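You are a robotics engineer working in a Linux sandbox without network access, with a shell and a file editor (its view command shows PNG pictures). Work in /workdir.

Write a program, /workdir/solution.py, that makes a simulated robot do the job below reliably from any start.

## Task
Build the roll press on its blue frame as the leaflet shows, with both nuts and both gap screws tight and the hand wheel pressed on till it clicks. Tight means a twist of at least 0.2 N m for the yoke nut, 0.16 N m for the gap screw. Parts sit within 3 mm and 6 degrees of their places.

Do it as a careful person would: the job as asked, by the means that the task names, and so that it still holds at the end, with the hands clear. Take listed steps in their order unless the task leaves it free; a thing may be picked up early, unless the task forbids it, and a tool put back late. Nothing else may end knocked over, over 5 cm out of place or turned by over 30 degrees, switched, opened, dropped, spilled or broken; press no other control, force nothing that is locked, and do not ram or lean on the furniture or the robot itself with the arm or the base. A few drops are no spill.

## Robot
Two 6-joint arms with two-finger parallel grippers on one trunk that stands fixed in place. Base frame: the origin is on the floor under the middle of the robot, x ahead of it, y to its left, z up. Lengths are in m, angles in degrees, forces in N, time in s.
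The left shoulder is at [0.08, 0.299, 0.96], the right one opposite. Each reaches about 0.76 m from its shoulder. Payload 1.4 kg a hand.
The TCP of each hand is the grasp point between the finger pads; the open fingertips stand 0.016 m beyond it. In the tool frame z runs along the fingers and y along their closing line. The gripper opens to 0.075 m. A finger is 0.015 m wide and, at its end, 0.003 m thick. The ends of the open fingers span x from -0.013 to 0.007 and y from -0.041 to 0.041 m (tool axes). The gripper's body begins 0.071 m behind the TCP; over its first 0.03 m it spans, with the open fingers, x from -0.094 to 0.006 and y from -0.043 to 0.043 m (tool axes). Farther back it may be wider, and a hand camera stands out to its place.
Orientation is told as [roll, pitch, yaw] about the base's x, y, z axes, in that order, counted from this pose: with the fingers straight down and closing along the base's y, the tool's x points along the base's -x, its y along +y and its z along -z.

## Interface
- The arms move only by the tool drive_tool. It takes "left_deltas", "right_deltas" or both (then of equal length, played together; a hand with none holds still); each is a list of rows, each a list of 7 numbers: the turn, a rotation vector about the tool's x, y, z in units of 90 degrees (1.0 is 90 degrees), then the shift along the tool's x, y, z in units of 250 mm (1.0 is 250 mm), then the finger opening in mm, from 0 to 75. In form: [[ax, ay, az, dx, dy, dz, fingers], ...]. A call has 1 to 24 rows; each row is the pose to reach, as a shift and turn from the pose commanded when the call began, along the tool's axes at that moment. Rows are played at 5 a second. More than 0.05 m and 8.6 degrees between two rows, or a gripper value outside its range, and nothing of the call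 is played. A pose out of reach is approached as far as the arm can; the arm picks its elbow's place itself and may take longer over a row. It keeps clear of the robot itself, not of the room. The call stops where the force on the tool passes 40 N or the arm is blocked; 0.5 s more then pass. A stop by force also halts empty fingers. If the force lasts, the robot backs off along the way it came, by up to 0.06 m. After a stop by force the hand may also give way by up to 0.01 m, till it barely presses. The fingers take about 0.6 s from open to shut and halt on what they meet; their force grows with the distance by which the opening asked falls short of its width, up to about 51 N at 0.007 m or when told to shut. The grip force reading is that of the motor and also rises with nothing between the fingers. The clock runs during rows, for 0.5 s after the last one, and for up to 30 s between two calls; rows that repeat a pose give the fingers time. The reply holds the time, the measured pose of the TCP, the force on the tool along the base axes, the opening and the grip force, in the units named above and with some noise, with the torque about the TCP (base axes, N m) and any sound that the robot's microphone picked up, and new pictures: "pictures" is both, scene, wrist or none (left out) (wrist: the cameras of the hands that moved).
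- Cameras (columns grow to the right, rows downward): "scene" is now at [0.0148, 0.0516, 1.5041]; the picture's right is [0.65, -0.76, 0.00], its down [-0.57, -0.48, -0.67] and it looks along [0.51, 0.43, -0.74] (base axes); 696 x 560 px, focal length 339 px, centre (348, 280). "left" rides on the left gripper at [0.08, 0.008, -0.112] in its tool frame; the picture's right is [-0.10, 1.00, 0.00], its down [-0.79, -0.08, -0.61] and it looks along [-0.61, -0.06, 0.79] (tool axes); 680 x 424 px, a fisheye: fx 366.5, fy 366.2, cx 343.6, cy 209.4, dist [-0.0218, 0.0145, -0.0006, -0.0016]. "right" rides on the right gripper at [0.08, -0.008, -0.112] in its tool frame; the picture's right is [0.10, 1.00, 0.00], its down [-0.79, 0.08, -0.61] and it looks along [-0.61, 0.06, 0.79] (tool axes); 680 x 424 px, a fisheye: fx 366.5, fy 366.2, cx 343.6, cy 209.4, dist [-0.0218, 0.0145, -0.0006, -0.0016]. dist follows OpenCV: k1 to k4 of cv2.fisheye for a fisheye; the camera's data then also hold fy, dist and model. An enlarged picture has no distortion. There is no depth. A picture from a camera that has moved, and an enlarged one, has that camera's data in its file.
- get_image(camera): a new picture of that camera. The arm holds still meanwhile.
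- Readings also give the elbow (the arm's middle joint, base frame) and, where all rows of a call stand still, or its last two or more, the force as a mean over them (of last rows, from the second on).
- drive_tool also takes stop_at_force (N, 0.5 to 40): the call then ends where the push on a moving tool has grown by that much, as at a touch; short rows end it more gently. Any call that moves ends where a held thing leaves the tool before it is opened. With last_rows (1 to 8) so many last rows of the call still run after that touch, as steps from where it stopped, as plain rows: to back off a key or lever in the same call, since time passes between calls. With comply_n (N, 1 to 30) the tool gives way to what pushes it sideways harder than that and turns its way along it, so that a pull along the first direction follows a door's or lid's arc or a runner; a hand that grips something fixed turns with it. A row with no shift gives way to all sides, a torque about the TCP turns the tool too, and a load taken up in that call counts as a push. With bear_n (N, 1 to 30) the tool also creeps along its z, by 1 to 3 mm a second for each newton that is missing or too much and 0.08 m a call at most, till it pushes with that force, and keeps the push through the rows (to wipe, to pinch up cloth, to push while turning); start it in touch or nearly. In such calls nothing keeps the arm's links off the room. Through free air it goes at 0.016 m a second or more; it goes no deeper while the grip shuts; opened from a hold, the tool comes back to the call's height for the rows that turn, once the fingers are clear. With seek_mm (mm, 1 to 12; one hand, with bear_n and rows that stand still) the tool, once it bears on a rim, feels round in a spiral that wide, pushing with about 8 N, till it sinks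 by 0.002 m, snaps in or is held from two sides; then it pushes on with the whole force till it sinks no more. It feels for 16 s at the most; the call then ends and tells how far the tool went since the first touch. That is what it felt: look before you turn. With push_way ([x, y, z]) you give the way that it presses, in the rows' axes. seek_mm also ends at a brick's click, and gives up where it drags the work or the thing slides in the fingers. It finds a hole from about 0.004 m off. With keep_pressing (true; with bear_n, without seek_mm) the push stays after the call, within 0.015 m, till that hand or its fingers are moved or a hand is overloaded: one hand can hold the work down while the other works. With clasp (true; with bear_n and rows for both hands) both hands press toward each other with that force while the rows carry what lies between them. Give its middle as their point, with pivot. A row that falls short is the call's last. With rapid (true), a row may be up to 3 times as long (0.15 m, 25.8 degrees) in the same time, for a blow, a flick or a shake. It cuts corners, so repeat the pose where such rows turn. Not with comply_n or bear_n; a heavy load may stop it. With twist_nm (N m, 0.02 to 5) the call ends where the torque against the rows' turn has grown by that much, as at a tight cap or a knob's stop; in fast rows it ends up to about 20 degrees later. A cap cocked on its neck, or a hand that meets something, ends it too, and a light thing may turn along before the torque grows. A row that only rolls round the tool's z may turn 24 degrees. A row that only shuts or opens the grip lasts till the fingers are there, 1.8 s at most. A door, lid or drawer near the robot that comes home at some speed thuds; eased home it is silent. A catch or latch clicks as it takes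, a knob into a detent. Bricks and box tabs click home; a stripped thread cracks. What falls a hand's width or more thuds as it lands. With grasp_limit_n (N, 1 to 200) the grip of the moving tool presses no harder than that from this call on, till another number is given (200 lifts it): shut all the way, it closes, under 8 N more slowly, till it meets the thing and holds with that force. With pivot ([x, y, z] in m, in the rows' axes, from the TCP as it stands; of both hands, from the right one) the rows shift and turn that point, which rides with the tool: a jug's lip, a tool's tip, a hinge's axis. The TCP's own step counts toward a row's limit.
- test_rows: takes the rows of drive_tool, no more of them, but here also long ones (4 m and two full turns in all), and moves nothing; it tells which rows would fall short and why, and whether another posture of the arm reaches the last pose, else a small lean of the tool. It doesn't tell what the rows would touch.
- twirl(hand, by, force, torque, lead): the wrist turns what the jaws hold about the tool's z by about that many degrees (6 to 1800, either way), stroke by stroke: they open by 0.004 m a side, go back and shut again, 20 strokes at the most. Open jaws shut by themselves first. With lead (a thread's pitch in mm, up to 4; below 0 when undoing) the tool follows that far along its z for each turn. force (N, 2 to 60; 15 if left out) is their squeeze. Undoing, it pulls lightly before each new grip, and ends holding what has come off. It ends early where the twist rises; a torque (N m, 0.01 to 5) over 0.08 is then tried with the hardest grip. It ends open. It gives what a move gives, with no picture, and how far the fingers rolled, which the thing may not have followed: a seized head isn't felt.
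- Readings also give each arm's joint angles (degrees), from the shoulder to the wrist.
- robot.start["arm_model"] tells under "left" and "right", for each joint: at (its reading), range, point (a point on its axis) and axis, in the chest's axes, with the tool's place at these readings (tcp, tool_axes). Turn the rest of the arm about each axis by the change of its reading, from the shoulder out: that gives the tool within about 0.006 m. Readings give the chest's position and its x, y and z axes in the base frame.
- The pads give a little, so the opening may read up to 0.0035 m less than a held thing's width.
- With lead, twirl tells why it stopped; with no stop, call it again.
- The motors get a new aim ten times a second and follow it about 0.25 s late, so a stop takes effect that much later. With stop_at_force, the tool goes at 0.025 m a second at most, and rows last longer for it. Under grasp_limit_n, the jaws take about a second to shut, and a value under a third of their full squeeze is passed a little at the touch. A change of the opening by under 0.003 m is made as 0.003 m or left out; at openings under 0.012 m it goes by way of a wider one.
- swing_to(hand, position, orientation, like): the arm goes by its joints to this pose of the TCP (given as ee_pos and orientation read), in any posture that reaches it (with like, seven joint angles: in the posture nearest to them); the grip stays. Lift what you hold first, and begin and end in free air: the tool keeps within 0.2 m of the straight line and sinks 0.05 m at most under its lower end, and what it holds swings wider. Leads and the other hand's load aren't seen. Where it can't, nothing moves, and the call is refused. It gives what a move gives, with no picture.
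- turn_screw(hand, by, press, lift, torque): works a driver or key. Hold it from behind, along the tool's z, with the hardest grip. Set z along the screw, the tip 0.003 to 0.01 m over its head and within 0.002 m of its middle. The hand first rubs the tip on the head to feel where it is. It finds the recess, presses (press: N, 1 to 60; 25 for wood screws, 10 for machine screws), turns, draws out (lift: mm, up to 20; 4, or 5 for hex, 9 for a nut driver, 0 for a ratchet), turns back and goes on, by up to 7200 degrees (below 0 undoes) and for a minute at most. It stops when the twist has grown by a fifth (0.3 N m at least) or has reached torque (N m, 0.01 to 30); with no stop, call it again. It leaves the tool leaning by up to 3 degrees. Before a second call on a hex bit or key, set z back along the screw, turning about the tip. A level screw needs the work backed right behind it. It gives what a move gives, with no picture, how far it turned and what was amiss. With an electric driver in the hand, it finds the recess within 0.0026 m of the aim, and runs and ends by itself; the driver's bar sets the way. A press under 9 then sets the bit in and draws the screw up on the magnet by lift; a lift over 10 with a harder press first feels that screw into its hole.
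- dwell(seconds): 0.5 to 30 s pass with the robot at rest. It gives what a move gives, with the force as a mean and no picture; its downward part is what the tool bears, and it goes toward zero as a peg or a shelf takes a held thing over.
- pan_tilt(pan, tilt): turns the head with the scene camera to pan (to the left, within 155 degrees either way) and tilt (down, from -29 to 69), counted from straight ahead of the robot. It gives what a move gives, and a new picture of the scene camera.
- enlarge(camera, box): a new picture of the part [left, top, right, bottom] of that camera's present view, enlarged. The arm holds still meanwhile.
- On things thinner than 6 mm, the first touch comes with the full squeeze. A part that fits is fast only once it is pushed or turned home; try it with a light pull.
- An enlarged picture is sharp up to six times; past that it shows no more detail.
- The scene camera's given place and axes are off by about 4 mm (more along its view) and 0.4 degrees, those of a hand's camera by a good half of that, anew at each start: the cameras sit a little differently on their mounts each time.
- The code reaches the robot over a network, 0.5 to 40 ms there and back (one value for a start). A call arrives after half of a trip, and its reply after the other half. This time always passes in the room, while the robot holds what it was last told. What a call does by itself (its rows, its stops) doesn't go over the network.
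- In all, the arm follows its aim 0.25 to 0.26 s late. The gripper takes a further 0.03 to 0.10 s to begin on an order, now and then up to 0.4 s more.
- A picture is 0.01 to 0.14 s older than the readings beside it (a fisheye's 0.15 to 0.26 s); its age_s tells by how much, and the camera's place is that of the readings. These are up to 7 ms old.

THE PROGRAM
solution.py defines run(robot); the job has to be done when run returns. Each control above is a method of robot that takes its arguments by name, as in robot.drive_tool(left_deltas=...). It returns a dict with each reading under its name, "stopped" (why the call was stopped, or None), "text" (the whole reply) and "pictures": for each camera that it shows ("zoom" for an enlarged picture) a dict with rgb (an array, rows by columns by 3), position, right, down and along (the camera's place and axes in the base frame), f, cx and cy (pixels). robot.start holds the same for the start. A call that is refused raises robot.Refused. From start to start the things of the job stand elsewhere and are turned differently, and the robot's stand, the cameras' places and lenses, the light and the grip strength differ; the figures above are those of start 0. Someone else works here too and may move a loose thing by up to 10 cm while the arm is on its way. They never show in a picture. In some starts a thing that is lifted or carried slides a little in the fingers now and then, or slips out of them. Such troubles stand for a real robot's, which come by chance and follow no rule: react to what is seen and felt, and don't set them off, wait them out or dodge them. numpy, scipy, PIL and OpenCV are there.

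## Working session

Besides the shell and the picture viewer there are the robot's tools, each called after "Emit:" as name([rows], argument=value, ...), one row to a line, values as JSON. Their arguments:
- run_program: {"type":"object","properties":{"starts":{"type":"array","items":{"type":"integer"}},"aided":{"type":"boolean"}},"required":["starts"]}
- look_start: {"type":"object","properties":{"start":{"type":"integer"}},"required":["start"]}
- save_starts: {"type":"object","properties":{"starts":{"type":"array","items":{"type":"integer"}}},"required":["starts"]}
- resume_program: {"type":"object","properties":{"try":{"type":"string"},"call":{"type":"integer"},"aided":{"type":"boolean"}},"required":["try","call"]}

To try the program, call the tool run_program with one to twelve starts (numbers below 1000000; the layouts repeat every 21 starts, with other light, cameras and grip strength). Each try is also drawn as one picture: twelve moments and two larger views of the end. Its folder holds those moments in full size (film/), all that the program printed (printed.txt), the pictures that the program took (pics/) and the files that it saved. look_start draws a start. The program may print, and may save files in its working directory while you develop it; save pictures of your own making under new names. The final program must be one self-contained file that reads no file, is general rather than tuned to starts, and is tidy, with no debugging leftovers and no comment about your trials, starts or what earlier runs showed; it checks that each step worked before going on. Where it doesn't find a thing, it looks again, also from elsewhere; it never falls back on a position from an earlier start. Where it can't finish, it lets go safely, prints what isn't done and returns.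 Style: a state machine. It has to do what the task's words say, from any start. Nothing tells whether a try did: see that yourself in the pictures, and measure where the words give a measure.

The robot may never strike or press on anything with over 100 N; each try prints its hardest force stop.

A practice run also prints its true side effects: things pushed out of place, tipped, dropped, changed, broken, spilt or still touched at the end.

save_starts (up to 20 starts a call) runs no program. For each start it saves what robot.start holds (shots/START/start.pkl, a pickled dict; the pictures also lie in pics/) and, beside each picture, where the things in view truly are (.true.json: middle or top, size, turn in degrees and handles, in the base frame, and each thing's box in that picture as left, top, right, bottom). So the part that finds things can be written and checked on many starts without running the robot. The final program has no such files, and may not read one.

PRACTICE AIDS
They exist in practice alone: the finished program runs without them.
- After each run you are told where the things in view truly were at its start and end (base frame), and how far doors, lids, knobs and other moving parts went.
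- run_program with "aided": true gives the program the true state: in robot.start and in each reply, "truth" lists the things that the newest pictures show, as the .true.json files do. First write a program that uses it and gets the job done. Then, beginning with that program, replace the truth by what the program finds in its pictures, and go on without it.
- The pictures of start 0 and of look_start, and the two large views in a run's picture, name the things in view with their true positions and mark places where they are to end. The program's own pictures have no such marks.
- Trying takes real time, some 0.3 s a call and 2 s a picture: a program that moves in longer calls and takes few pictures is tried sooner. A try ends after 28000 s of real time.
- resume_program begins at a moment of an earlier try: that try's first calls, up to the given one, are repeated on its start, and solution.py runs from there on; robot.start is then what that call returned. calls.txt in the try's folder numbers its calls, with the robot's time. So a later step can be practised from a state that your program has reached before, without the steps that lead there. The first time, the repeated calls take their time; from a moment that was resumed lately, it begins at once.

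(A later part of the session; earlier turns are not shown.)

Emit:
resume_program(try="045_start223", call=895, aided=true)

```text
start 223: the program ran to its end; ended at 2163 s after 134 calls; force stops 0; side effects: none; picture: runs/060_start223/film.png
truly, at the start (base frame, m): lower roll middle [0.458, 0.263, 0.771], turned 3.0 degrees; long-ended upper roll middle [0.53, 0.256, 0.771], turned 3.0 degrees; press yoke middle [0.646, 0.283, 0.746], turned -96.0 degrees; half bearing middle [0.4, 0.126, 0.749], turned -77.0 degrees; double bearing middle [0.475, -0.041, 0.757], turned -52.0 degrees; half bearing middle [0.414, -0.157, 0.749], turned -120.0 degrees; feed table middle [0.735, -0.222, 0.758], turned -108.0 degrees; half bearing middle [0.39, 0.033, 0.749], turned -92.0 degrees; double bearing middle [0.414, -0.06, 0.757], turned -99.0 degrees; half bearing middle [0.449, -0.245, 0.749], turned -87.0 degrees; feed table middle [0.63, -0.258, 0.758], turned -99.0 degrees; yoke nut middle [0.518, -0.14, 0.749], turned -87.0 degrees; gap screw middle [0.59, -0.349, 0.77], turned -109.0 degrees; yoke nut middle [0.442, -0.355, 0.749], turned -78.0 degrees; gap screw middle [0.57, -0.406, 0.77], turned -109.0 degrees; hand wheel middle [0.53, -0.208, 0.776], turned 14.0 degrees
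truly, at the end (base frame, m): lower roll middle [0.59, 0.015, 0.79], turned -180.0 degrees; long-ended upper roll middle [0.59, 0.004, 0.824], turned 0.0 degrees; press yoke middle [0.59, 0.009, 0.852], turned -90.0 degrees; half bearing middle [0.59, 0.076, 0.781], turned -90.0 degrees; double bearing middle [0.59, -0.056, 0.807], turned -90.0 degrees; half bearing middle [0.59, 0.076, 0.833], turned -90.0 degrees; feed table middle [0.544, 0.01, 0.794], turned -90.0 degrees; half bearing middle [0.59, -0.056, 0.781], turned -90.0 degrees; double bearing middle [0.59, 0.076, 0.807], turned -90.0 degrees; half bearing middle [0.59, -0.056, 0.833], turned -90.0 degrees; yoke nut middle [0.564, 0.076, 0.867], turned -63.0 degrees; gap screw middle [0.59, -0.057, 0.87], turned -72.0 degrees; yoke nut middle [0.616, -0.056, 0.867], turned -53.0 degrees; gap screw middle [0.59, 0.075, 0.87], turned -31.0 degrees; hand wheel middle [0.53, -0.208, 0.776], turned 14.0 degrees; wheel holder middle [0.535, -0.216, 0.75], turned -76.0 degrees
```

```bash
cd /workdir && grep -v "settled\|locate" runs/060_start223/notes.txt | cut -c1-200 | head -150
```

```text
[895 0s] fingers left 0.95 [-1.33  0.03  2.26  0.06 -0.06 -0.01]
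[895 0s] lens left [-0.79  0.93 -3.58 -0.14  0.09  0.07] [-0.25  0.5  -2.59  0.06  0.04  0.04]
[895 0s] fingers right 0.95 [-0.26  1.49  0.28  0.01 -0.06 -0.1 ]
[895 0s] lens right [-0.5   0.39 -1.7   0.21 -0.17 -0.07] [-1.35 -0.01 -0.46  0.06 -0.05  0.09]
[895 0s] hold [ 0.37 -0.21 -0.41 -0.21  1.79 -0.2 ]
[901 2017s] held 0.7 108 [-1.08 -0.24 -0.22 -0.2   0.19  0.21]
[902 2017s] TOP [12.48 -1.25 66.57 -0.16 -7.69  0.1 ] 38.706 [([10.0, -0.7, 67.3], -90.0, 7)]
[907 2025s] lined [ 2.05  1.88 23.91  0.81 -1.16  0.21] 23.922 [([2.0, 1.3, 25.3], -90.0, 1)]
[909 2029s]   swept [ 0.47  0.13  9.18  0.35 -0.69  0.06] 26.911 [ 3.99  2.42 -1.  ] [([0.0, 0.3, 9.3], -90.0, 2)]
[911 2030s]   swept [ 5.84  3.61 26.75  1.25 -2.09  0.08] 24.018 [-2.09 -1.81 -1.3 ] [([5.0, 3.3, 28.3], -90.0, 1)]
[914 2031s] dive [ 4.87  2.58 25.92  1.08 -1.84  0.08] -16.31 [-2.46 -1.33 -0.63] [([4.0, 2.3, 27.3], -90.0, 1)]
[914 2031s] RESULT False
[918 2038s] held 0.72 105 [ 0.17 -0.08  0.41  0.05 -1.64 -0.13]
[919 2038s] TOP [11.77 -0.49 67.72 -0.38 -6.06 -0.15] 37.698 [([9.0, -0.7, 68.3], -90.0, 5)]
[919 2038s] == slide_on rear feed table
[927 2049s] lined [ 1.01  0.95 18.73  0.24  0.19  0.09] 29.816 [([0.0, 0.3, 20.3], -90.0, 2)]
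[929 2053s]   swept [ 0.    0.36  6.96  0.37 -0.03  0.06] 34.982 [-2.68 -3.41  1.6 ] [([0.0, 0.3, 9.3], -90.0, 2)]
[931 2054s]   swept [0.67 0.48 4.88 0.05 0.32 0.  ] 31.678 [-3.38 -3.12  1.2 ] [([1.0, 0.3, 7.3], -90.0, 2)]
[933 2056s]   swept [ 1.21  0.94  4.2  -0.15  0.69 -0.05] 27.586 [-3.89 -2.72  0.5 ] [([1.0, 0.3, 6.3], -90.0, 2)]
[935 2057s]   swept [ 7.23  4.97 24.07  0.74 -0.68 -0.01] 21.602 [ 1.6   0.81 -1.  ] [([4.0, 2.3, 21.3], -90.0, 1)]
[939 2059s] dive [ 1.54  0.34 11.64 -0.21  0.63 -0.01] -2.037 [ 1.54  1.06 -1.01] [([1.0, 0.3, 13.3], -90.0, 2)]
[944 2064s] lined [ 0.52 -0.2  12.38 -0.4   0.37 -0.17] 28.777 [([0.0, 0.3, 13.3], -90.0, 2)]
[946 2067s]   swept [-0.36 -0.19  6.34 -0.08  0.01 -0.1 ] 34.036 [-1.69 -1.81  0.2 ] [([-1.0, 0.3, 9.3], -90.0, 2)]
[948 2069s]   swept [ 0.67  0.38  4.33 -0.33  0.37 -0.17] 29.919 [-2.39 -2.21  0.3 ] [([1.0, 0.3, 7.3], -90.0, 2)]
[950 2070s]   swept [ 1.18  0.71  3.85 -0.47  0.58 -0.21] 26.903 [-3.39 -2.92  0.9 ] [([1.0, 0.3, 7.3], -90.0, 2)]
[953 2071s] dive [ 1.22  0.48  5.3  -0.44  0.59 -0.22] 4.299 [-3.67 -2.8   0.81] [([1.0, 0.3, 7.3], -90.0, 2)]
[953 2071s] == release rear feed table
[954 2073s] == pat rear feed table
[958 2077s] patted 6.0 3.931 [-1.29  1.58  4.33] [-2.89 -1.61 -0.6 ] [([0.0, 0.3, 1.3], -92.0, 0)]
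[959 2082s] == inspect rear feed table
[961 2083s] check rear feed table 0.0 0 [0. 0. 0. 0. 0. 0.] 0.0 0.0
[965 2094s] check rear feed table 0.92 60 [ 0.01 -0.11  0.22  0.77 -0.01 -0.72] 0.85 0.21
[965 2094s] == complete rear feed table
[965 2094s] == choose front feed table
[965 2094s] plan front feed table front (2.6, [('r', 64)], 0) [ 0.73 -0.24 -0.64] [ 0.77  0.   -0.64] 0.0
[965 2094s] == pick front feed table
[970 2104s] part feed table 0.59 [-1.93  2.36 -0.    0.12  0.01 -0.07]
[974 2108s] part feed table 0.6 [ 0.71 -1.16 -0.03  0.18  0.18 -0.04]
[976 2112s] width 53.4 54.0
[977 2114s] == carry front feed table
[982 2121s] held 0.89 137 [-1.68 -0.01 -0.43  0.1   1.68  0.15]
[982 2121s] == slide_on front feed table
[995 2134s] lined [-2.35 -1.52 14.17 -0.55 -1.26 -0.48] 86.508 [([-4.0, -0.7, 15.3], -91.0, 1)]
[997 2137s]   swept [-2.63 -1.61  8.31 -1.1  -0.59 -0.45] 85.508 [-2.09 -1.71  1.6 ] [([-4.0, -0.7, 11.3], -91.0, 1)]
[999 2138s]   swept [-2.4  -1.37  8.37 -1.32 -0.33 -0.45] 84.788 [-2.79 -1.91  1.6 ] [([-4.0, -0.7, 11.3], -91.0, 2)]
[1001 2139s]   swept [-0.33  0.42  7.54 -1.39 -0.25 -0.45] 83.626 [-2.19 -1.91  0.8 ] [([-1.0, 1.3, 10.3], -91.0, 2)]
[1003 2141s]   swept [ 0.24  0.54  7.15 -1.55 -0.16 -0.51] 83.126 [-2.38 -3.21  0.2 ] [([-1.0, 1.3, 10.3], -91.0, 2)]
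[1006 2142s] dive [ 0.75  0.4   8.69 -1.5  -0.18 -0.52] 0.92 [-2.01 -2.13  0.88] [([-1.0, 1.3, 10.3], -91.0, 2)]
[1010 2146s] lined [ 1.41  1.12 14.82  0.23  0.12  0.17] 83.906 [([0.0, 1.3, 16.3], -90.0, 2)]
[1012 2149s]   swept [-2.02 -1.42  7.93 -0.15  0.64  0.22] 84.869 [-2.99 -2.02  2.  ] [([-3.0, -0.7, 11.3], -90.0, 2)]
[1014 2150s]   swept [-1.   -0.6   8.16 -0.27  0.77  0.21] 84.042 [-2.89 -2.81  1.3 ] [([-2.0, 0.3, 11.3], -90.0, 2)]
[1016 2152s]   swept [ 0.61  0.41  6.24 -0.37  0.78  0.16] 83.299 [-1.79 -2.71  0.6 ] [([0.0, 0.3, 9.3], -90.0, 2)]
[1018 2153s]   swept [ 0.54  0.02  2.05 -0.65  1.03  0.08] 82.964 [-2.09 -1.41  0.1 ] [([0.0, 0.3, 4.3], -90.0, 3)]
[1021 2154s] dive [ 1.44 -0.61  3.29 -0.59  1.03  0.02] 6.315 [-1.73 -1.94 -0.36] [([0.0, 0.3, 4.3], -90.0, 3)]
[1021 2154s] == release front feed table
[1022 2156s] == pat front feed table
[1026 2159s] patted 6.0 17.227 [2.63 0.23 0.88] [-0.5 -0.1  1.4] [([0.0, 0.3, 1.3], -90.0, 0)]
[1027 2162s] == inspect front feed table
[1029 2163s] check front feed table 0.88 161 [-0.16  0.13  0.4   0.09 -0.74 -0.11] 0.85 0.27
[1029 2163s] == complete front feed table
[1029 2163s] == choose hand wheel
```

```bash
cd /workdir && cat src/j_job.py
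```

```text
# ---------------------------------------------------------------- the job

PARKED, LEANING = np.array([[0, 10, 95, 60, 90, 0], [25, 42, 62, 50, 90, 0]]) * DEG
PATIENCE = 8  # the setbacks at one step after which the job is given up
STANDOFF = 5 * MM  # how far before its guides a part is lined up
# Where its guides are tried if it does not go in at once: along the hand's reach and along its closing line.
FEELERS = np.array([(0, 0), (0, 0), (1.5, 0), (-1.5, 0), (0, 1), (0, -1), (3, 0), (-3, 0), (4.5, 0), (-4.5, 0)]) * MM
# A table's way over its pins: how far beyond them, as seen from the shoulder, how high over them, and the push.
SWEEP = np.array([(1, 7, 0), (-0.5, 5, 0), (-1.7, 2.5, 0), (-1.7, 0.5, 0), (-1.3, 0, 0.5), (-0.9, 0, 1.1)]
                 + [(x, 0, 1.3) for x in np.arange(-0.25, 7, 0.75)])
SEATED = 3 * MM  # how far short of its seat a part may be
RAILS = 47 * MM  # the opening at which the fingertips meet a table's rails
GLIDE_PACE = np.array([1, 0.9, 2, 1.5, 2, 2]) * DEG  # of the joints, in a row
PITCH = 1.25 * MM
TIGHT = {NUT: 0.2, SCREW: 0.16}
DRAG, FREE_TWIST = 0.1, 0.1  # what the joints' friction adds to the reading of a twist, and the most that a free thread takes
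NEARLY_DOWN = 3 * MM


def tolerance(across, along, turn, line, axle=np.zeros(3)):
    """Weights for a miss: so much across a line, so much along it, and so much of a turn count as 1.
    A turn about the axle matters little."""
    weights = np.zeros((6, 6))
    weights[:3, :3] = (np.eye(3) - np.outer(line, line)) / across + np.outer(line, line) / along
    weights[3:, 3:] = (np.eye(3) - 0.7 * np.outer(axle, axle)) / turn
    return weights


def fit_in_guides(view, seat, blockers):
    """The best fit of a part that is in its seat or on its way there; in doubt, the seated one."""
    kind = seat.kind
    info = np.linalg.inv(np.linalg.inv(spread((0.5, 0.5, 1.5), 1)) + np.outer(kind.spin, kind.spin) * (8 * DEG) ** 2)
    rises = np.arange(0, seat.entry + 4 * MM, 3 * MM)
    fits = [search_pose(kind.shape, seat.at(rise), info, view, blockers, 0, kind.spins) for rise in rises]
    fit = max(fits, key=lambda f: f.merit + 0.08 * (seat.rise(f.T) < 2.5 * MM))
    note("check", seat.name, round(fit.share, 2), fit.count, pose_step(seat.T, fit.T) / UNITS, round(fits[0].merit, 2), round(max(f.merit for f in fits[2:]), 2))  # DEV
    return fit


def pushing(force):
    return np.r_[force, 0, 0, 0]


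class Job:
    """A state machine: each state is a method that returns the next one. A step that fails raises Trouble."""

    def __init__(self, robot):
        self.robot = robot
        self.hands, self.arms = [Arm(robot, hand) for hand in SIDE], []  # all arms, and those that reach the frame
        self.seats = press_seats()  # the ones that are still empty
        self.pan = robot.start["head pan, tilt"][0]
        self.bench = self.wide = self.busy = self.move = self.winding = None
        self.height = None  # how far the nut or screw that is on its thread has still to go
        self.troubles, self.failed, self.searched = [], [], False

    def run(self, state):
        while state and len(self.troubles) < PATIENCE + 5:
            checkpoint(self, state)  # DEV
            try:
                state = state()
            except (Trouble, ValueError, self.robot.Refused) as trouble:
                note("TROUBLE", traceback.format_exc() if isinstance(trouble, ValueError) else trouble)  # DEV
                self.troubles.append(str(trouble))
                state = self.recover
        if self.seats:
            print(f"Stopped: {self.troubles[-1]}. Not done: {', '.join(seat.name for seat in self.seats)}.")
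        else:
            print("The roll press is built.")

    def recover(self):
        """Get the hand free, then go on from what is seen."""
        arm, move = self.busy, self.move
        if move:
            self.failed.append((move.arm, move.grip))
            move.arm.aim_known = False
        if arm and arm.load:
            return self.put_back if len(self.troubles) < PATIENCE + 2 else self.let_go
        if arm and arm.opening < arm.width - 2 * MM:
            arm.grip(arm.width + 6 * MM)
        if len(self.troubles) >= PATIENCE:
            return self.finish
        if self.bench is None:
            return self.begin
        return self.inspect if self.height is not None or move and self.over_seat(move.arm) else self.survey

    def let_go(self):
        """Lower a part that can be brought nowhere until it rests on what is under it, and leave it there."""
        arm = self.busy
        height = lowest(arm.load.kind.shape, arm.held())
        arm.anchor()
        arm.go(shifted(arm.tool(), -height * EZ), free=False, stop_at_force=8)
        arm.unload()
        arm.grip(arm.width + 8 * MM)
        arm.anchor()
        arm.go(shifted(arm.tool(), 50 * MM * EZ))
        return self.finish

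    def finish(self):
        self.park()

    # ---- moving about

    def parked(self, arm):
        return PARKED + JOINT[0] * (-SIDE[arm.hand] * self.pan - 80) * DEG

    def travel(self, arm, goal):
        """Take an arm, with what it holds, to a tool pose or to joint angles; the other arm makes room first."""
        if self.busy not in (None, arm):
            self.park()
        arm.aim_known &= arm is self.busy and arm.load is not None
        self.busy = arm
        for berth in (15 * MM, 20 * MM, 45 * MM):
            arm.anchor()
            arm.follow(passage(arm, arm.solve(goal)[0] if goal.ndim == 2 else goal, self.bench.solids(), berth))
            if not arm.stopped:
                return
            if berth > 15 * MM:
                arm.anchor()
                arm.follow(way_back(arm, 60 * MM), free=False)
        raise Trouble("the arm is held up on its way")

    def park(self):
        if self.busy is not None:
            self.travel(self.busy, self.parked(self.busy))
            self.busy = None

    def blockers(self, arm=None, without=None):
        """What may hide things from a camera."""
        things = [(shape, T, -CHEST_MARGIN * MM if shape is CHEST else 0.5 * MM) for shape, T in self.bench.solids(without)]
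        return things + ([(hand_shape(arm.hand, arm.width, False), arm.tool(), 1.5 * MM)] if arm else [])

    def least_share(self, kind):
        """How much of a part's outline a picture must confirm; less after each setback."""
        return max(0.3, kind.sure - 0.05 * len(self.troubles))

    # ---- getting to know the bench

    def begin(self):
        """Swing the arms out of the view and find the frame."""
        for arm in self.hands:
            arm.swing(self.parked(arm))
        for turn in (0, 45, -45, 90, -90):
            self.wide = View(self.robot.pan_tilt(pan=float(np.clip(self.pan + turn, -150, 150)), tilt=54)["pictures"]["scene"])
            frame = find_frame(self.robot, self.wide)
            if frame is not None:
                break
        else:
            raise Trouble("the blue frame is not to be seen")
        self.wide.T = inv(frame) @ self.wide.told
        self.bench = Bench(inv(turned(frame, self.wide.told[:3, 3], np.cross(frame[:3, 2], EZ))), find_leaflet(self.wide))
        for arm in self.hands:
            arm.stand(self.bench.base)
        note("frame", frame[:3, 3], heading(frame) / DEG)  # DEV
        return self.survey

    def close_up(self, points):
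        return enlarged(self.robot, self.wide, points)

    def take_stock(self, views, close_up, arm=None):
        """List the loose parts from these pictures; one that they do not show stays where it was last seen."""
        kinds, known, self.bench.parts = [seat.kind for seat in self.seats], self.bench.parts, []
        blockers = self.blockers(arm)
        found = detect(views, kinds, blockers)
        for part in [p for p in found if p.certain()] + known + found:
            places = sum(LOOKS[kind] is LOOKS[part.kind] for kind in kinds)
            if sum(LOOKS[p.kind] is LOOKS[part.kind] for p in self.bench.parts) < places and not any(map(part.overlaps, self.bench.parts)):
                self.bench.add(part)
        rolls = [part for part in self.bench.parts if part.kind in ROLLS]
        ends = [measure_roll(roll, close_up, blockers) if roll in found else float(roll.kind is UPPER_ROLL) for roll in rolls]
        for roll, end in zip(rolls, ends):
            roll.kind = UPPER_ROLL if LOWER_ROLL not in kinds or end > (np.mean(ends) if len(ends) > 1 else 0.3) else LOWER_ROLL
        note("stock", len(self.bench.parts), "of", len(kinds), np.array(ends), [(p.kind.name[:6], np.round(p.middle()[:2] / MM).astype(int).tolist(), round(float(p.merit), 2)) + (() if p.stand or p.T[2, 2] > 0.9 else (p.T[2, :3].round(1).tolist(),)) for p in self.bench.parts if p in found and not any(norm(p.middle() - k.middle()) < 0.012 for k in known)])  # DEV

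    def survey(self):
        """Look over the whole bench with the head camera."""
        self.park()
        size = np.diff(BENCH_AREA, axis=0)[0] / (2, 4)
        middles = [np.r_[BENCH_AREA[0] + size * (i + 0.5, j + 0.5), 0] for i in range(2) for j in range(4)]
        views = [self.close_up(around(middle, size / 2 + 0.02, (0, 0.04))) for middle in middles]
        keep_views(views)  # DEV
        self.take_stock(list(filter(None, views)), self.close_up)
        self.searched = False
        return self.choose if self.arms else self.calibrate

    def calibrate(self):
        """Each arm that reaches the frame looks at it from several sides."""
        useful = []
        for arm in self.hands:
            views = [(0.06 * EZ, 0, 5, 0.38), (0.06 * EZ, 35, 5, 0.32), (0.06 * EZ, -35, 5, 0.32), (0.08 * EZ, 0, 40, 0.3)]
            if norm(apply(arm.base, shoulder(arm.hand))[:2]) > 0.7:
                continue
            fits = 0
            for target, *how in views:
                T = vantage(arm, target, self.bench.solids(), *how)
                if T is not None:
                    self.travel(arm, T)
                    search = (0.08, 0.03, 0.02, 0.02)[fits]
                    view = arm.look(around(np.zeros(3), 0.1 + search, (0, 0.12)))
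                    fits += arm.locate(view, FRAME, np.eye(4), np.zeros((6, 6)), self.blockers(arm)[1:], search, 0.4).share >= 0.4
            if fits < 2:
                raise Trouble("a hand camera does not find the frame")
            useful.append(arm)
        if not useful:
            raise Trouble("the frame is out of reach")
        note("calibrated", [(a.hand, a.state[BASE] / MM, a.state[OFFSETS] / DEG) for a in useful])  # DEV
        self.arms = useful
        return self.choose

    def search(self):
        """Look for missing parts: behind each shoulder while that arm leans away, then with the hand cameras,
        first where the last part was handled."""
        self.searched = True
        for arm in self.arms:
            shade = self.wide.on_level(self.wide.project(apply(arm.base, shoulder(arm.hand)) + 0.1 * EZ), 0)
            if (BENCH_AREA[0] < shade[:2]).all() and (shade[:2] < BENCH_AREA[1]).all():
                self.travel(arm, LEANING)
                views = [self.close_up(around(shade + y * EY, 0.15, (0, 0.04))) for y in (-0.08, 0.08)]
                keep_views(views)  # DEV
                self.take_stock(list(filter(None, views)), self.close_up, arm)
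        near = self.move.part.middle() if self.move else np.zeros(3)
        spots = [np.array([x, y, 0]) for x in (-0.17, 0.1) for y in (-0.42, -0.17, 0.1, 0.35)]
        for spot in sorted(spots, key=lambda spot: norm((spot - near)[:2])):
            if len(self.bench.parts) >= len(self.seats):
                break
            arm = min(self.arms, key=lambda a: norm(apply(a.base, shoulder(a.hand)) - spot))
            poses = (vantage(arm, spot, self.bench.solids(), turn, -35, 0.33) for turn in (0, 45, -45, 90, -90))
            T = next((T for T in poses if T is not None), None)
            if T is not None:
                self.travel(arm, T)
                view = arm.look()
                keep_views([view])  # DEV
                self.take_stock([view], arm.look, arm)
        return self.choose

    # ---- taking a part

    def choose(self):
        """Plan the next move."""
        if not self.seats or len(self.troubles) >= PATIENCE:
            return self.finish
        if len(self.bench.parts) < len(self.seats) and not self.searched:
            return self.search
        seat, self.move = self.seats[0], None
        parts = [part for part in self.bench.parts if part.kind is seat.kind]
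        if not parts:
            raise Trouble(f"no {seat.kind.name} is to be seen")
        self.move = move = best_move(self.arms, parts, seat, self.bench, self.failed)
        if move is None:
            raise Trouble(f"no arm can bring the {seat.name} to its place")
        note("plan", seat.name, move.seat.name[:5], move.note, (move.part.T @ move.take)[:3, 2], (move.seat.T @ move.give)[:3, 2], move.release / MM)  # DEV
        return self.pick

    def sight_part(self, search, strictness):
        """Fit the part that is to be taken in a new picture; tells how far it lies from where it was thought to."""
        move = self.move
        arm, part, kind, before = move.arm, move.part, move.part.kind, move.part.T
        view = arm.look(around(part.middle(), 0.8 * kind.shape.size + search, (-0.02, 0.02)))
        blockers, least = self.blockers(arm, part), strictness * self.least_share(kind)
        fit = arm.locate(view, kind.shape, before, kind.doubt(before, 3, 3, 0.7 if part.stand else 0.2), blockers, search, least, kind.guesses)
        note("part", kind.name, round(fit.share, 2), pose_step(before, fit.T) / UNITS)  # DEV
        if fit.share < least:
            self.bench.parts.remove(part)
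            raise Trouble(f"the {kind.name} is not where it was seen")
        if kind is LOWER_ROLL and (long_end(view, fit.T, blockers) or 0) > 0.5:
            for roll in [p for p in self.bench.parts if p.kind in ROLLS]:
                roll.kind = UPPER_ROLL if roll is part else LOWER_ROLL
            raise Trouble("the roll under the hand is the upper one")
        part.T, grasp = kind.levelled(before, fit.T), before @ move.take
        move.take = kind.own_turn(part.T[:3, :3].T @ before[:3, :3]) @ move.take
        step = pose_step(grasp, part.T @ move.take)
        return norm(step[:3]) + 0.04 * norm(step[3:])

    def pick(self):
        move = self.move
        arm, part = move.arm, move.part
        hover = hover_over(part.kind) * EZ
        arm.opening = move.grip.wide
        self.travel(arm, shifted(part.T @ move.take, hover))
        if self.sight_part(15 * MM, 1) > 15 * MM:
            self.troubles.append(f"the {part.kind.name} does not stay in its place")
            return self.choose
        above = shifted(part.T @ move.take, hover)
        if norm((above - arm.tool())[:2, 3]) > 4 * MM:
            arm.go(above)
        arm.go(part.T @ move.take)
        if self.sight_part(4 * MM, 0.75) > 8 * MM:
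            self.troubles.append(f"the {part.kind.name} does not stay in its place")
< truncated lines 288-476 >
...f.depth() > min(4 * MM, max(2.5 * MM, seat.entry - self.move.release)):
                return True
        return False

    def feelers(self):
        """The shifts with which the part is tried in its guides, one after the other."""
        way = self.move.seat.way
        far = unit(np.cross(way, self.move.arm.tool()[:3, 1]))
        return FEELERS @ [far, np.cross(far, way)]

    def glide(self, rise, hold, shift=np.zeros(3)):
        """Lead the hand along the seat's own way, until a part so held is at this rise and so far aside."""
        arm, seat = self.move.arm, self.move.seat
        rises = np.linspace(seat.rise(arm.tool() @ inv(hold)), rise, 50)
        route = [arm.reaching(shifted(seat.at(r), shift * ramp(-abs(r - rise), -3 * MM, 0)) @ hold, seat.tip(r)) for r in rises]
        arm.anchor()
        arm.follow(paced(arm, route, 1.3 * DEG, GLIDE_PACE))

    def sight_anew(self):
        """Draw the part back to where it is well seen, and see how it lies in the fingers."""
        self.line_up(self.move.seat.approach, np.zeros(3), 3 * MM)
        self.sight_held()
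        self.revise()

    def insert(self):
        arm, seat = self.move.arm, self.move.seat
        arm.go(self.tool_for(seat.entry + STANDOFF + 2 * MM))
        for tries, shift in enumerate(self.feelers()):
            if tries % 3 == 1:
                self.advance(seat.entry + STANDOFF)
                if not self.sight_held() and tries > 1:
                    self.sight_anew()
                    arm.go(self.tool_for(seat.entry + STANDOFF + 2 * MM))
                self.revise()
            self.align(shift)
            if self.dive():
                return self.start_thread if seat.kind in THREADED else self.press_on if seat.kind is WHEEL else self.lower
        raise Trouble(f"the {seat.name} does not go in")

    def line_up(self, rise, shift, within):
        """Bring the part about to this rise, until a picture shows it in line with the shoulder and its seat."""
        arm, seat = self.move.arm, self.move.seat
        weights = tolerance(40 * MM, within, 1.2 * DEG, arm.across(), arm.across())
        T, point = shifted(self.tool_for(rise), shift), seat.tip(rise) + shift
        for _ in range(5):
            if abs(self.rise() - rise) > 3.5 * MM + within:
                self.glide(rise, self.hold(), shift)
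            else:
                arm.settle(T, point, weights, 1, 0)
            self.sight_frame()
            if norm(weights @ arm.miss(T, point)) < 1.3 and abs(self.rise() - rise) < 10 * MM:
                break

    def sweep(self, shift):
        """Draw a table outward over the tops of its pins under a light push; tells whether it has sunk onto them.
        While shoulder, elbow and wrist all slide, even a stretched arm keeps close to its aim."""
        arm, seat = self.move.arm, self.move.seat
        out, tip = np.cross(arm.across(), EZ), seat.tip(seat.entry) + shift
        steps = shift + SWEEP[:, :2] @ [out, EZ] * MM
        self.line_up(seat.entry + SWEEP[0, 1] * MM, steps[0] * (1, 1, 0), 0.6 * MM)
        note("lined", offset(self), arm.q[2] / DEG, true_off(arm))  # DEV
        route = np.array([arm.reaching(shifted(self.tool_for(seat.entry), step), tip) for step in steps])
        route[:, [0, 4, 5]] = arm.angles()[[0, 4, 5]]
        pushes = SWEEP[1:, 2:] * np.r_[-EZ, np.cross(tip - arm.tool(route[-1])[:3, 3], -EZ)]
        for aims in np.split(arm.leading(route, pushes)[2], [7, 10, 13]):
            arm.send([*aims, aims[-1]])
            note("  swept", offset(self), arm.q[2] / DEG, arm.force, true_off(arm))  # DEV
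            depth, beyond = seat.entry - self.rise(), (arm.held() - seat.T)[:3, 3] @ out - shift @ out
            if arm.stopped or depth > 5.5 * MM or beyond > 5.5 * MM or arm.force @ out < -10:
                break
        seen = self.sight_press(arm, seat, arm.held(), 3 * MM)
        note("dive", offset(self), (seat.entry - self.rise()) / MM, self.move.arm.force, true_off(arm))  # DEV
        return seen and seat.entry - self.rise() > 2.3 * MM and norm((arm.held() - seat.T)[:2, 3]) < 5 * MM

    def slide_on(self):
        """Put a table on its pins."""
        for tries, shift in enumerate(self.feelers()):
            if tries % 5 == 2:
                self.sight_anew()
            if self.sweep(shift):
                return self.release
        raise Trouble(f"the {self.move.seat.name} does not go on its pins")

    def lower(self):
        move = self.move
        if self.rise() > move.release + 1.5 * MM:
            move.arm.go(self.tool_for(move.release - 1 * MM), stride=6 * MM, free=False)
        note("lowered", offset(self), move.release / MM, move.arm.force)  # DEV
        return self.release

    def press_on(self):
        """Slide the wheel along its shaft, then push harder and harder until it clicks."""
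        arm, seat = self.move.arm, self.move.seat
        arm.heard = ""
        for push in (3, 8, 20, 26, 32, 37):
            force = push * seat.way
            route = np.vstack([arm.angles(), arm.line(self.tool_for(max(0.0, self.rise() - 12 * MM)), 5 * MM)])
            aims = arm.leading(route, np.r_[force, np.cross((arm.held() - arm.tool())[:3, 3], force)])[2]
            arm.send([*aims] + [aims[-1]] * 3)
            note("push", push, offset(self), arm.force, arm.width / MM)  # DEV
            if "snap" in arm.heard or "click" in arm.heard:
                arm.send([arm.resting(arm.angles())] * 3)
                return self.release
        raise Trouble("the hand wheel does not click")

    def release(self):
        move = self.move
        arm, seat = move.arm, move.seat
        move.give = self.hold()
        arm.unload()
        arm.grip(move.grip.loose)
        if seat.kind is TABLE:
            return self.pat
        arm.go(seat.at(seat.approach) @ move.give)
        return self.complete if seat.kind is WHEEL else self.inspect

    def pat(self):
        """Draw the fingers together over a table, press it home by its rails, and leave."""
        arm, seat, give = self.move.arm, self.move.seat, self.move.give
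        hand, aside = hand_shape(arm.hand, RAILS), np.sign(seat.T[0, 3]) * 3 * MM * EX
        poses = [shifted(seat.T, aside + rise * MM * EZ) @ give for rise in range(60)]
        touch = next(T for T in poses if gap(hand, T, [(TABLE.shape, seat.T)]) > 0)
        for lift in np.array([6, 11, 16, 21]) * MM:
            arm.anchor()
            arm.follow([arm.reaching(shifted(touch, lift * EZ), touch[:3, 3])], pushing(EZ), False)
            arm.grip(RAILS)
            if arm.width < RAILS + 2 * MM:
                drop = max(0.0, (arm.tool() - touch)[2, 3]) + 1 * MM
                arm.follow([arm.angles() - drop * JOINT[1] / arm.slopes(arm.angles())[2, 1]], pushing(-1.3 * EZ), False)
                note("patted", lift / MM, drop / MM, (arm.tool() - touch)[:3, 3] / MM, arm.force, true_off(arm))  # DEV
                break
            arm.grip(self.move.grip.loose)
        self.glide(max(seat.approach, seat.rise(touch @ inv(give)) + 20 * MM), give)
        return self.inspect

    def looks_at_seat(self):
        """Pictures of the seat, each with what hides things in it and the share of an outline that counts as seen:
        from where the hand is, from the head, then from other sides."""
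        arm, seat = self.busy or self.move.arm, self.move.seat
        middle = apply(seat.T, seat.kind.shape.middle)
        yield self.sight_press(arm, seat, seat.T, 3 * MM), self.blockers(arm), 0.3
        self.park()
        yield self.close_up(around(middle, 0.1, (-0.03, 0.05))), self.blockers(), 0.6
        for turn in (25, -25):
            T = vantage(arm, middle, self.bench.solids(), turn, 5, 0.3)
            if T is not None:
                self.travel(arm, T)
                yield self.sight_press(arm, seat, seat.T, 10 * MM), self.blockers(arm), 0.3

    def inspect(self):
        """See that the part is in its seat. One that is stuck on its way there is taken anew."""
        seat, rises, self.height = self.move.seat, [], None
        for view, blockers, least in self.looks_at_seat():
            fit = view and fit_in_guides(view, seat, blockers)
            if fit and fit.share > least:
                rises.append(seat.rise(fit.T))
                if seat.kind in THREADED:
                    self.height = rises[-1]
                    return self.reach_knob
                if rises[-1] < SEATED and seat.kind is not WHEEL:
                    return self.complete
        self.troubles.append(f"the {seat.name} is not in its place")
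        if not rises:
            return self.survey
        self.bench.parts.append(Part(seat.kind, seat.at(np.median(rises))))
        return self.choose

    def complete(self):
        seat = self.seats.pop(0)
        self.bench.press.append((seat.kind.shape, seat.T))
        self.move = self.winding = self.height = None
        self.troubles, self.failed = [], []
        return self.choose

    # ---- turning nuts and screws

    def start_thread(self):
        """The first stroke, made with the grip that brought the part."""
        move = self.move
        arm, seat, route = move.arm, move.seat, [move.arm.angles()] * 2
        for turn in np.arange(5, 101, 5) * DEG:
            T = turned(arm.tool(), seat.T[:3, 3], -turn * EZ)
            q, room = arm.solve(T)
            cramped = room < 8 * DEG or gap(hand_shape(arm.hand, move.grip.wide), T, self.bench.solids()) < 3 * MM
            if room < 0 or turn > FIRST_STROKE and cramped:
                break
            route.append(q)
        note("first stroke", 5 * len(route) - 10)  # DEV
        self.height = self.rise()
        arm.unload()
        arm.follow(paced(arm, route, STROKE_TURN, STROKE_PACE), pushing(3 * seat.way), False)
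        arm.grip(move.grip.wide)
        arm.go(shifted(arm.tool(), 25 * MM * EZ))
        return self.reach_knob

    def sight_knob(self):
        """Measure how far the nut or screw has still to go, from where the line of sight to it meets its axis."""
        arm, seat = self.winding.arm, self.winding.seat
        kind, T = seat.kind, seat.at(self.height)
        self.sight_press(arm, seat, T, 4 * MM)
        view = arm.look(around(T[:3, 3], 0.02, (-0.005, kind.shape.high[2] + 0.005)), 70)
        fit = search_pose(kind.shape, T, spread((0.7, 0.7, 2), (0.3, 0.3, 10)), view, self.blockers(arm), 3 * MM, kind.spins)
        knob = apply(fit.T, kind.shape.high * EZ)
        sight = knob - view.T[:3, 3]
        if fit.share > 0.3:
            self.height = max(0.0, seat.rise(shifted(fit.T, sight * ((T[:3, 3] - knob)[:2] @ sight[:2]) / (sight[:2] @ sight[:2]))))
        note("knob", round(fit.share, 2), pose_step(seat.T, fit.T) / UNITS, self.height / MM)  # DEV

    def reach_knob(self):
        seat = self.seats[0]
        w = self.winding = self.winding or best_winding(self.arms, seat, self.bench.solids())
        note("winding", w.arm.hand, w.grip.T[:3, 2], w.grip.pad / MM, w.low / DEG, w.high / DEG)  # DEV
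        w.arm.opening = w.grip.wide
        self.bench.press.append((seat.kind.shape, seat.at(self.height)))
        try:
            self.travel(w.arm, w.tool(w.high, self.height + 25 * MM))
        finally:
            self.bench.press.pop()
        self.sight_knob()
        w.arm.go(w.tool(w.high, self.height))
        return self.wind

    def twist(self):
        """The torque with which the hand turns the part."""
        arm = self.winding.arm
        return (arm.torque + np.cross((arm.tool() - self.winding.seat.T)[:3, 3], arm.force))[2]

    def close_in(self, bearing, within):
        """Bring the open fingers round the middle of the knob."""
        w = self.winding
        T = w.tool(bearing, self.height)
        w.arm.anchor()
        if w.arm.settle(T, apply(T, w.grip.pad), tolerance(within, within, 4 * DEG, EZ), 6) > 2:
            raise Trouble(f"the fingers do not get round the {w.seat.name}")

    def stroke(self):
        """Forth with a light grip, which slides once the part is down, and back with open fingers.
        Tells whether the part held against it."""
        w = self.winding
        arm, light = w.arm, w.grip.width - 4.5 * MM
        self.close_in(w.high, 2.5 * MM)
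        arm.follow(w.arc(w.low, self.height), free=False, opening=light)
        empty, firm = arm.width < light + 1.2 * MM, arm.stopped or self.twist() > FREE_TWIST
        note("stroke", (inv(w.tool(w.low, self.height)) @ arm.tool())[:3, 3] / MM, arm.force, round(self.twist(), 2), arm.width / MM)  # DEV
        if arm.stopped or empty:
            arm.grip(w.grip.wide)
            arm.anchor()
            if self.height > NEARLY_DOWN or not firm:
                raise Trouble(f"the fingers lose the {w.seat.name}")
        self.height = max(0.0, self.height - PITCH * (w.high - w.low) / (2 * np.pi))
        arm.follow(w.arc(w.high, self.height), opening=w.grip.wide)
        return firm

    def wind(self):
        """Some strokes, then a look at how far the part has come."""
        w, before = self.winding, self.height
        strokes = int(np.clip((before + 1 * MM) / PITCH * 2 * np.pi / (w.high - w.low), 2, 6))
        firm = any(self.stroke() and self.height < NEARLY_DOWN for _ in range(strokes))
        self.sight_knob()
        stalled = before - self.height < 0.2 * MM
        if self.height < NEARLY_DOWN and (firm or stalled):
            return self.tighten
        if stalled:
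            raise Trouble(f"the {w.seat.name} does not go down")
        if before - self.height > 1 * MM:
            self.troubles = self.troubles[:-1]
        return self.wind

    def tighten(self):
        """Small steps with the hardest grip, until it slides or the twist is well past the one asked for."""
        w = self.winding
        arm, seat = w.arm, w.seat
        bearing = min(w.high, (w.low + w.high) / 2 + 20 * DEG)
        arm.follow(w.arc(bearing, self.height))
        self.close_in(bearing, 1.5 * MM)
        arm.grip(0)
        route = np.array([arm.solve(turned(arm.tool(), seat.T[:3, 3], -turn * DEG * EZ))[0] for turn in np.arange(0, 36, 2)])
        twists = [0.0, 0.0]
        for aim in arm.leading(route)[2]:
            arm.send([aim] * 2)
            twists.append(self.twist() - DRAG)
            if arm.stopped or min(twists[-2:]) > 2 * TIGHT[seat.kind] or len(twists) > 7 and max(twists) < FREE_TWIST:
                break
        note("twists", np.array(twists))  # DEV
        arm.send([arm.resting(arm.angles())] * 2)
        arm.grip(w.grip.wide)
        self.sight_knob()
        arm.go(shifted(arm.tool(), 25 * MM * EZ))
        if sorted(twists)[-2] < TIGHT[seat.kind] + 0.03:
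            raise Trouble(f"the {seat.name} is not tight")
        if self.height > NEARLY_DOWN:
            raise Trouble(f"the {seat.name} binds before it is down")
        return self.complete


def run(robot):
    if develop(robot):  # DEV
        return  # DEV
    job = Job(robot)
    job.run(job.begin)
```

```bash
cd /workdir && sed -n '905,956p' runs/060_start223/calls.txt | cut -c1-220; grep -n "stop" runs/060_start223/notes.txt | head; cat runs/060_start223/printed.txt | head -20
```

```text
905 2025.4 s dwell
906 2025.5 s get_image
907 2026.4 s get_image
908 2028.8 s drive_tool
909 2028.8 s get_image
910 2030.2 s drive_tool
911 2030.2 s get_image
912 2031.2 s dwell
913 2031.3 s get_image
914 2032.2 s get_image
915 2036.8 s drive_tool
916 2037.8 s dwell
917 2037.8 s get_image
918 2038.6 s enlarge
919 2038.9 s get_image
920 2044.2 s drive_tool
921 2045.3 s dwell
922 2045.3 s get_image
923 2047.4 s drive_tool
924 2048.4 s dwell
925 2049.4 s dwell
926 2049.4 s get_image
927 2050.3 s get_image
928 2052.8 s drive_tool
929 2052.8 s get_image
930 2054.1 s drive_tool
931 2054.2 s get_image
932 2055.5 s drive_tool
933 2055.5 s get_image
934 2057.0 s drive_tool
935 2057.0 s get_image
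936 2058.0 s dwell
937 2059.0 s dwell
938 2059.1 s get_image
939 2059.9 s get_image
940 2062.1 s drive_tool
941 2063.1 s dwell
942 2064.1 s dwell
943 2064.1 s get_image
944 2064.9 s get_image
945 2067.4 s drive_tool
946 2067.4 s get_image
947 2068.8 s drive_tool
948 2068.8 s get_image
949 2070.2 s drive_tool
950 2070.2 s get_image
951 2071.2 s dwell
952 2071.2 s get_image
953 2072.1 s get_image
954 2073.2 s drive_tool
955 2074.6 s drive_tool
956 2075.7 s drive_tool
```

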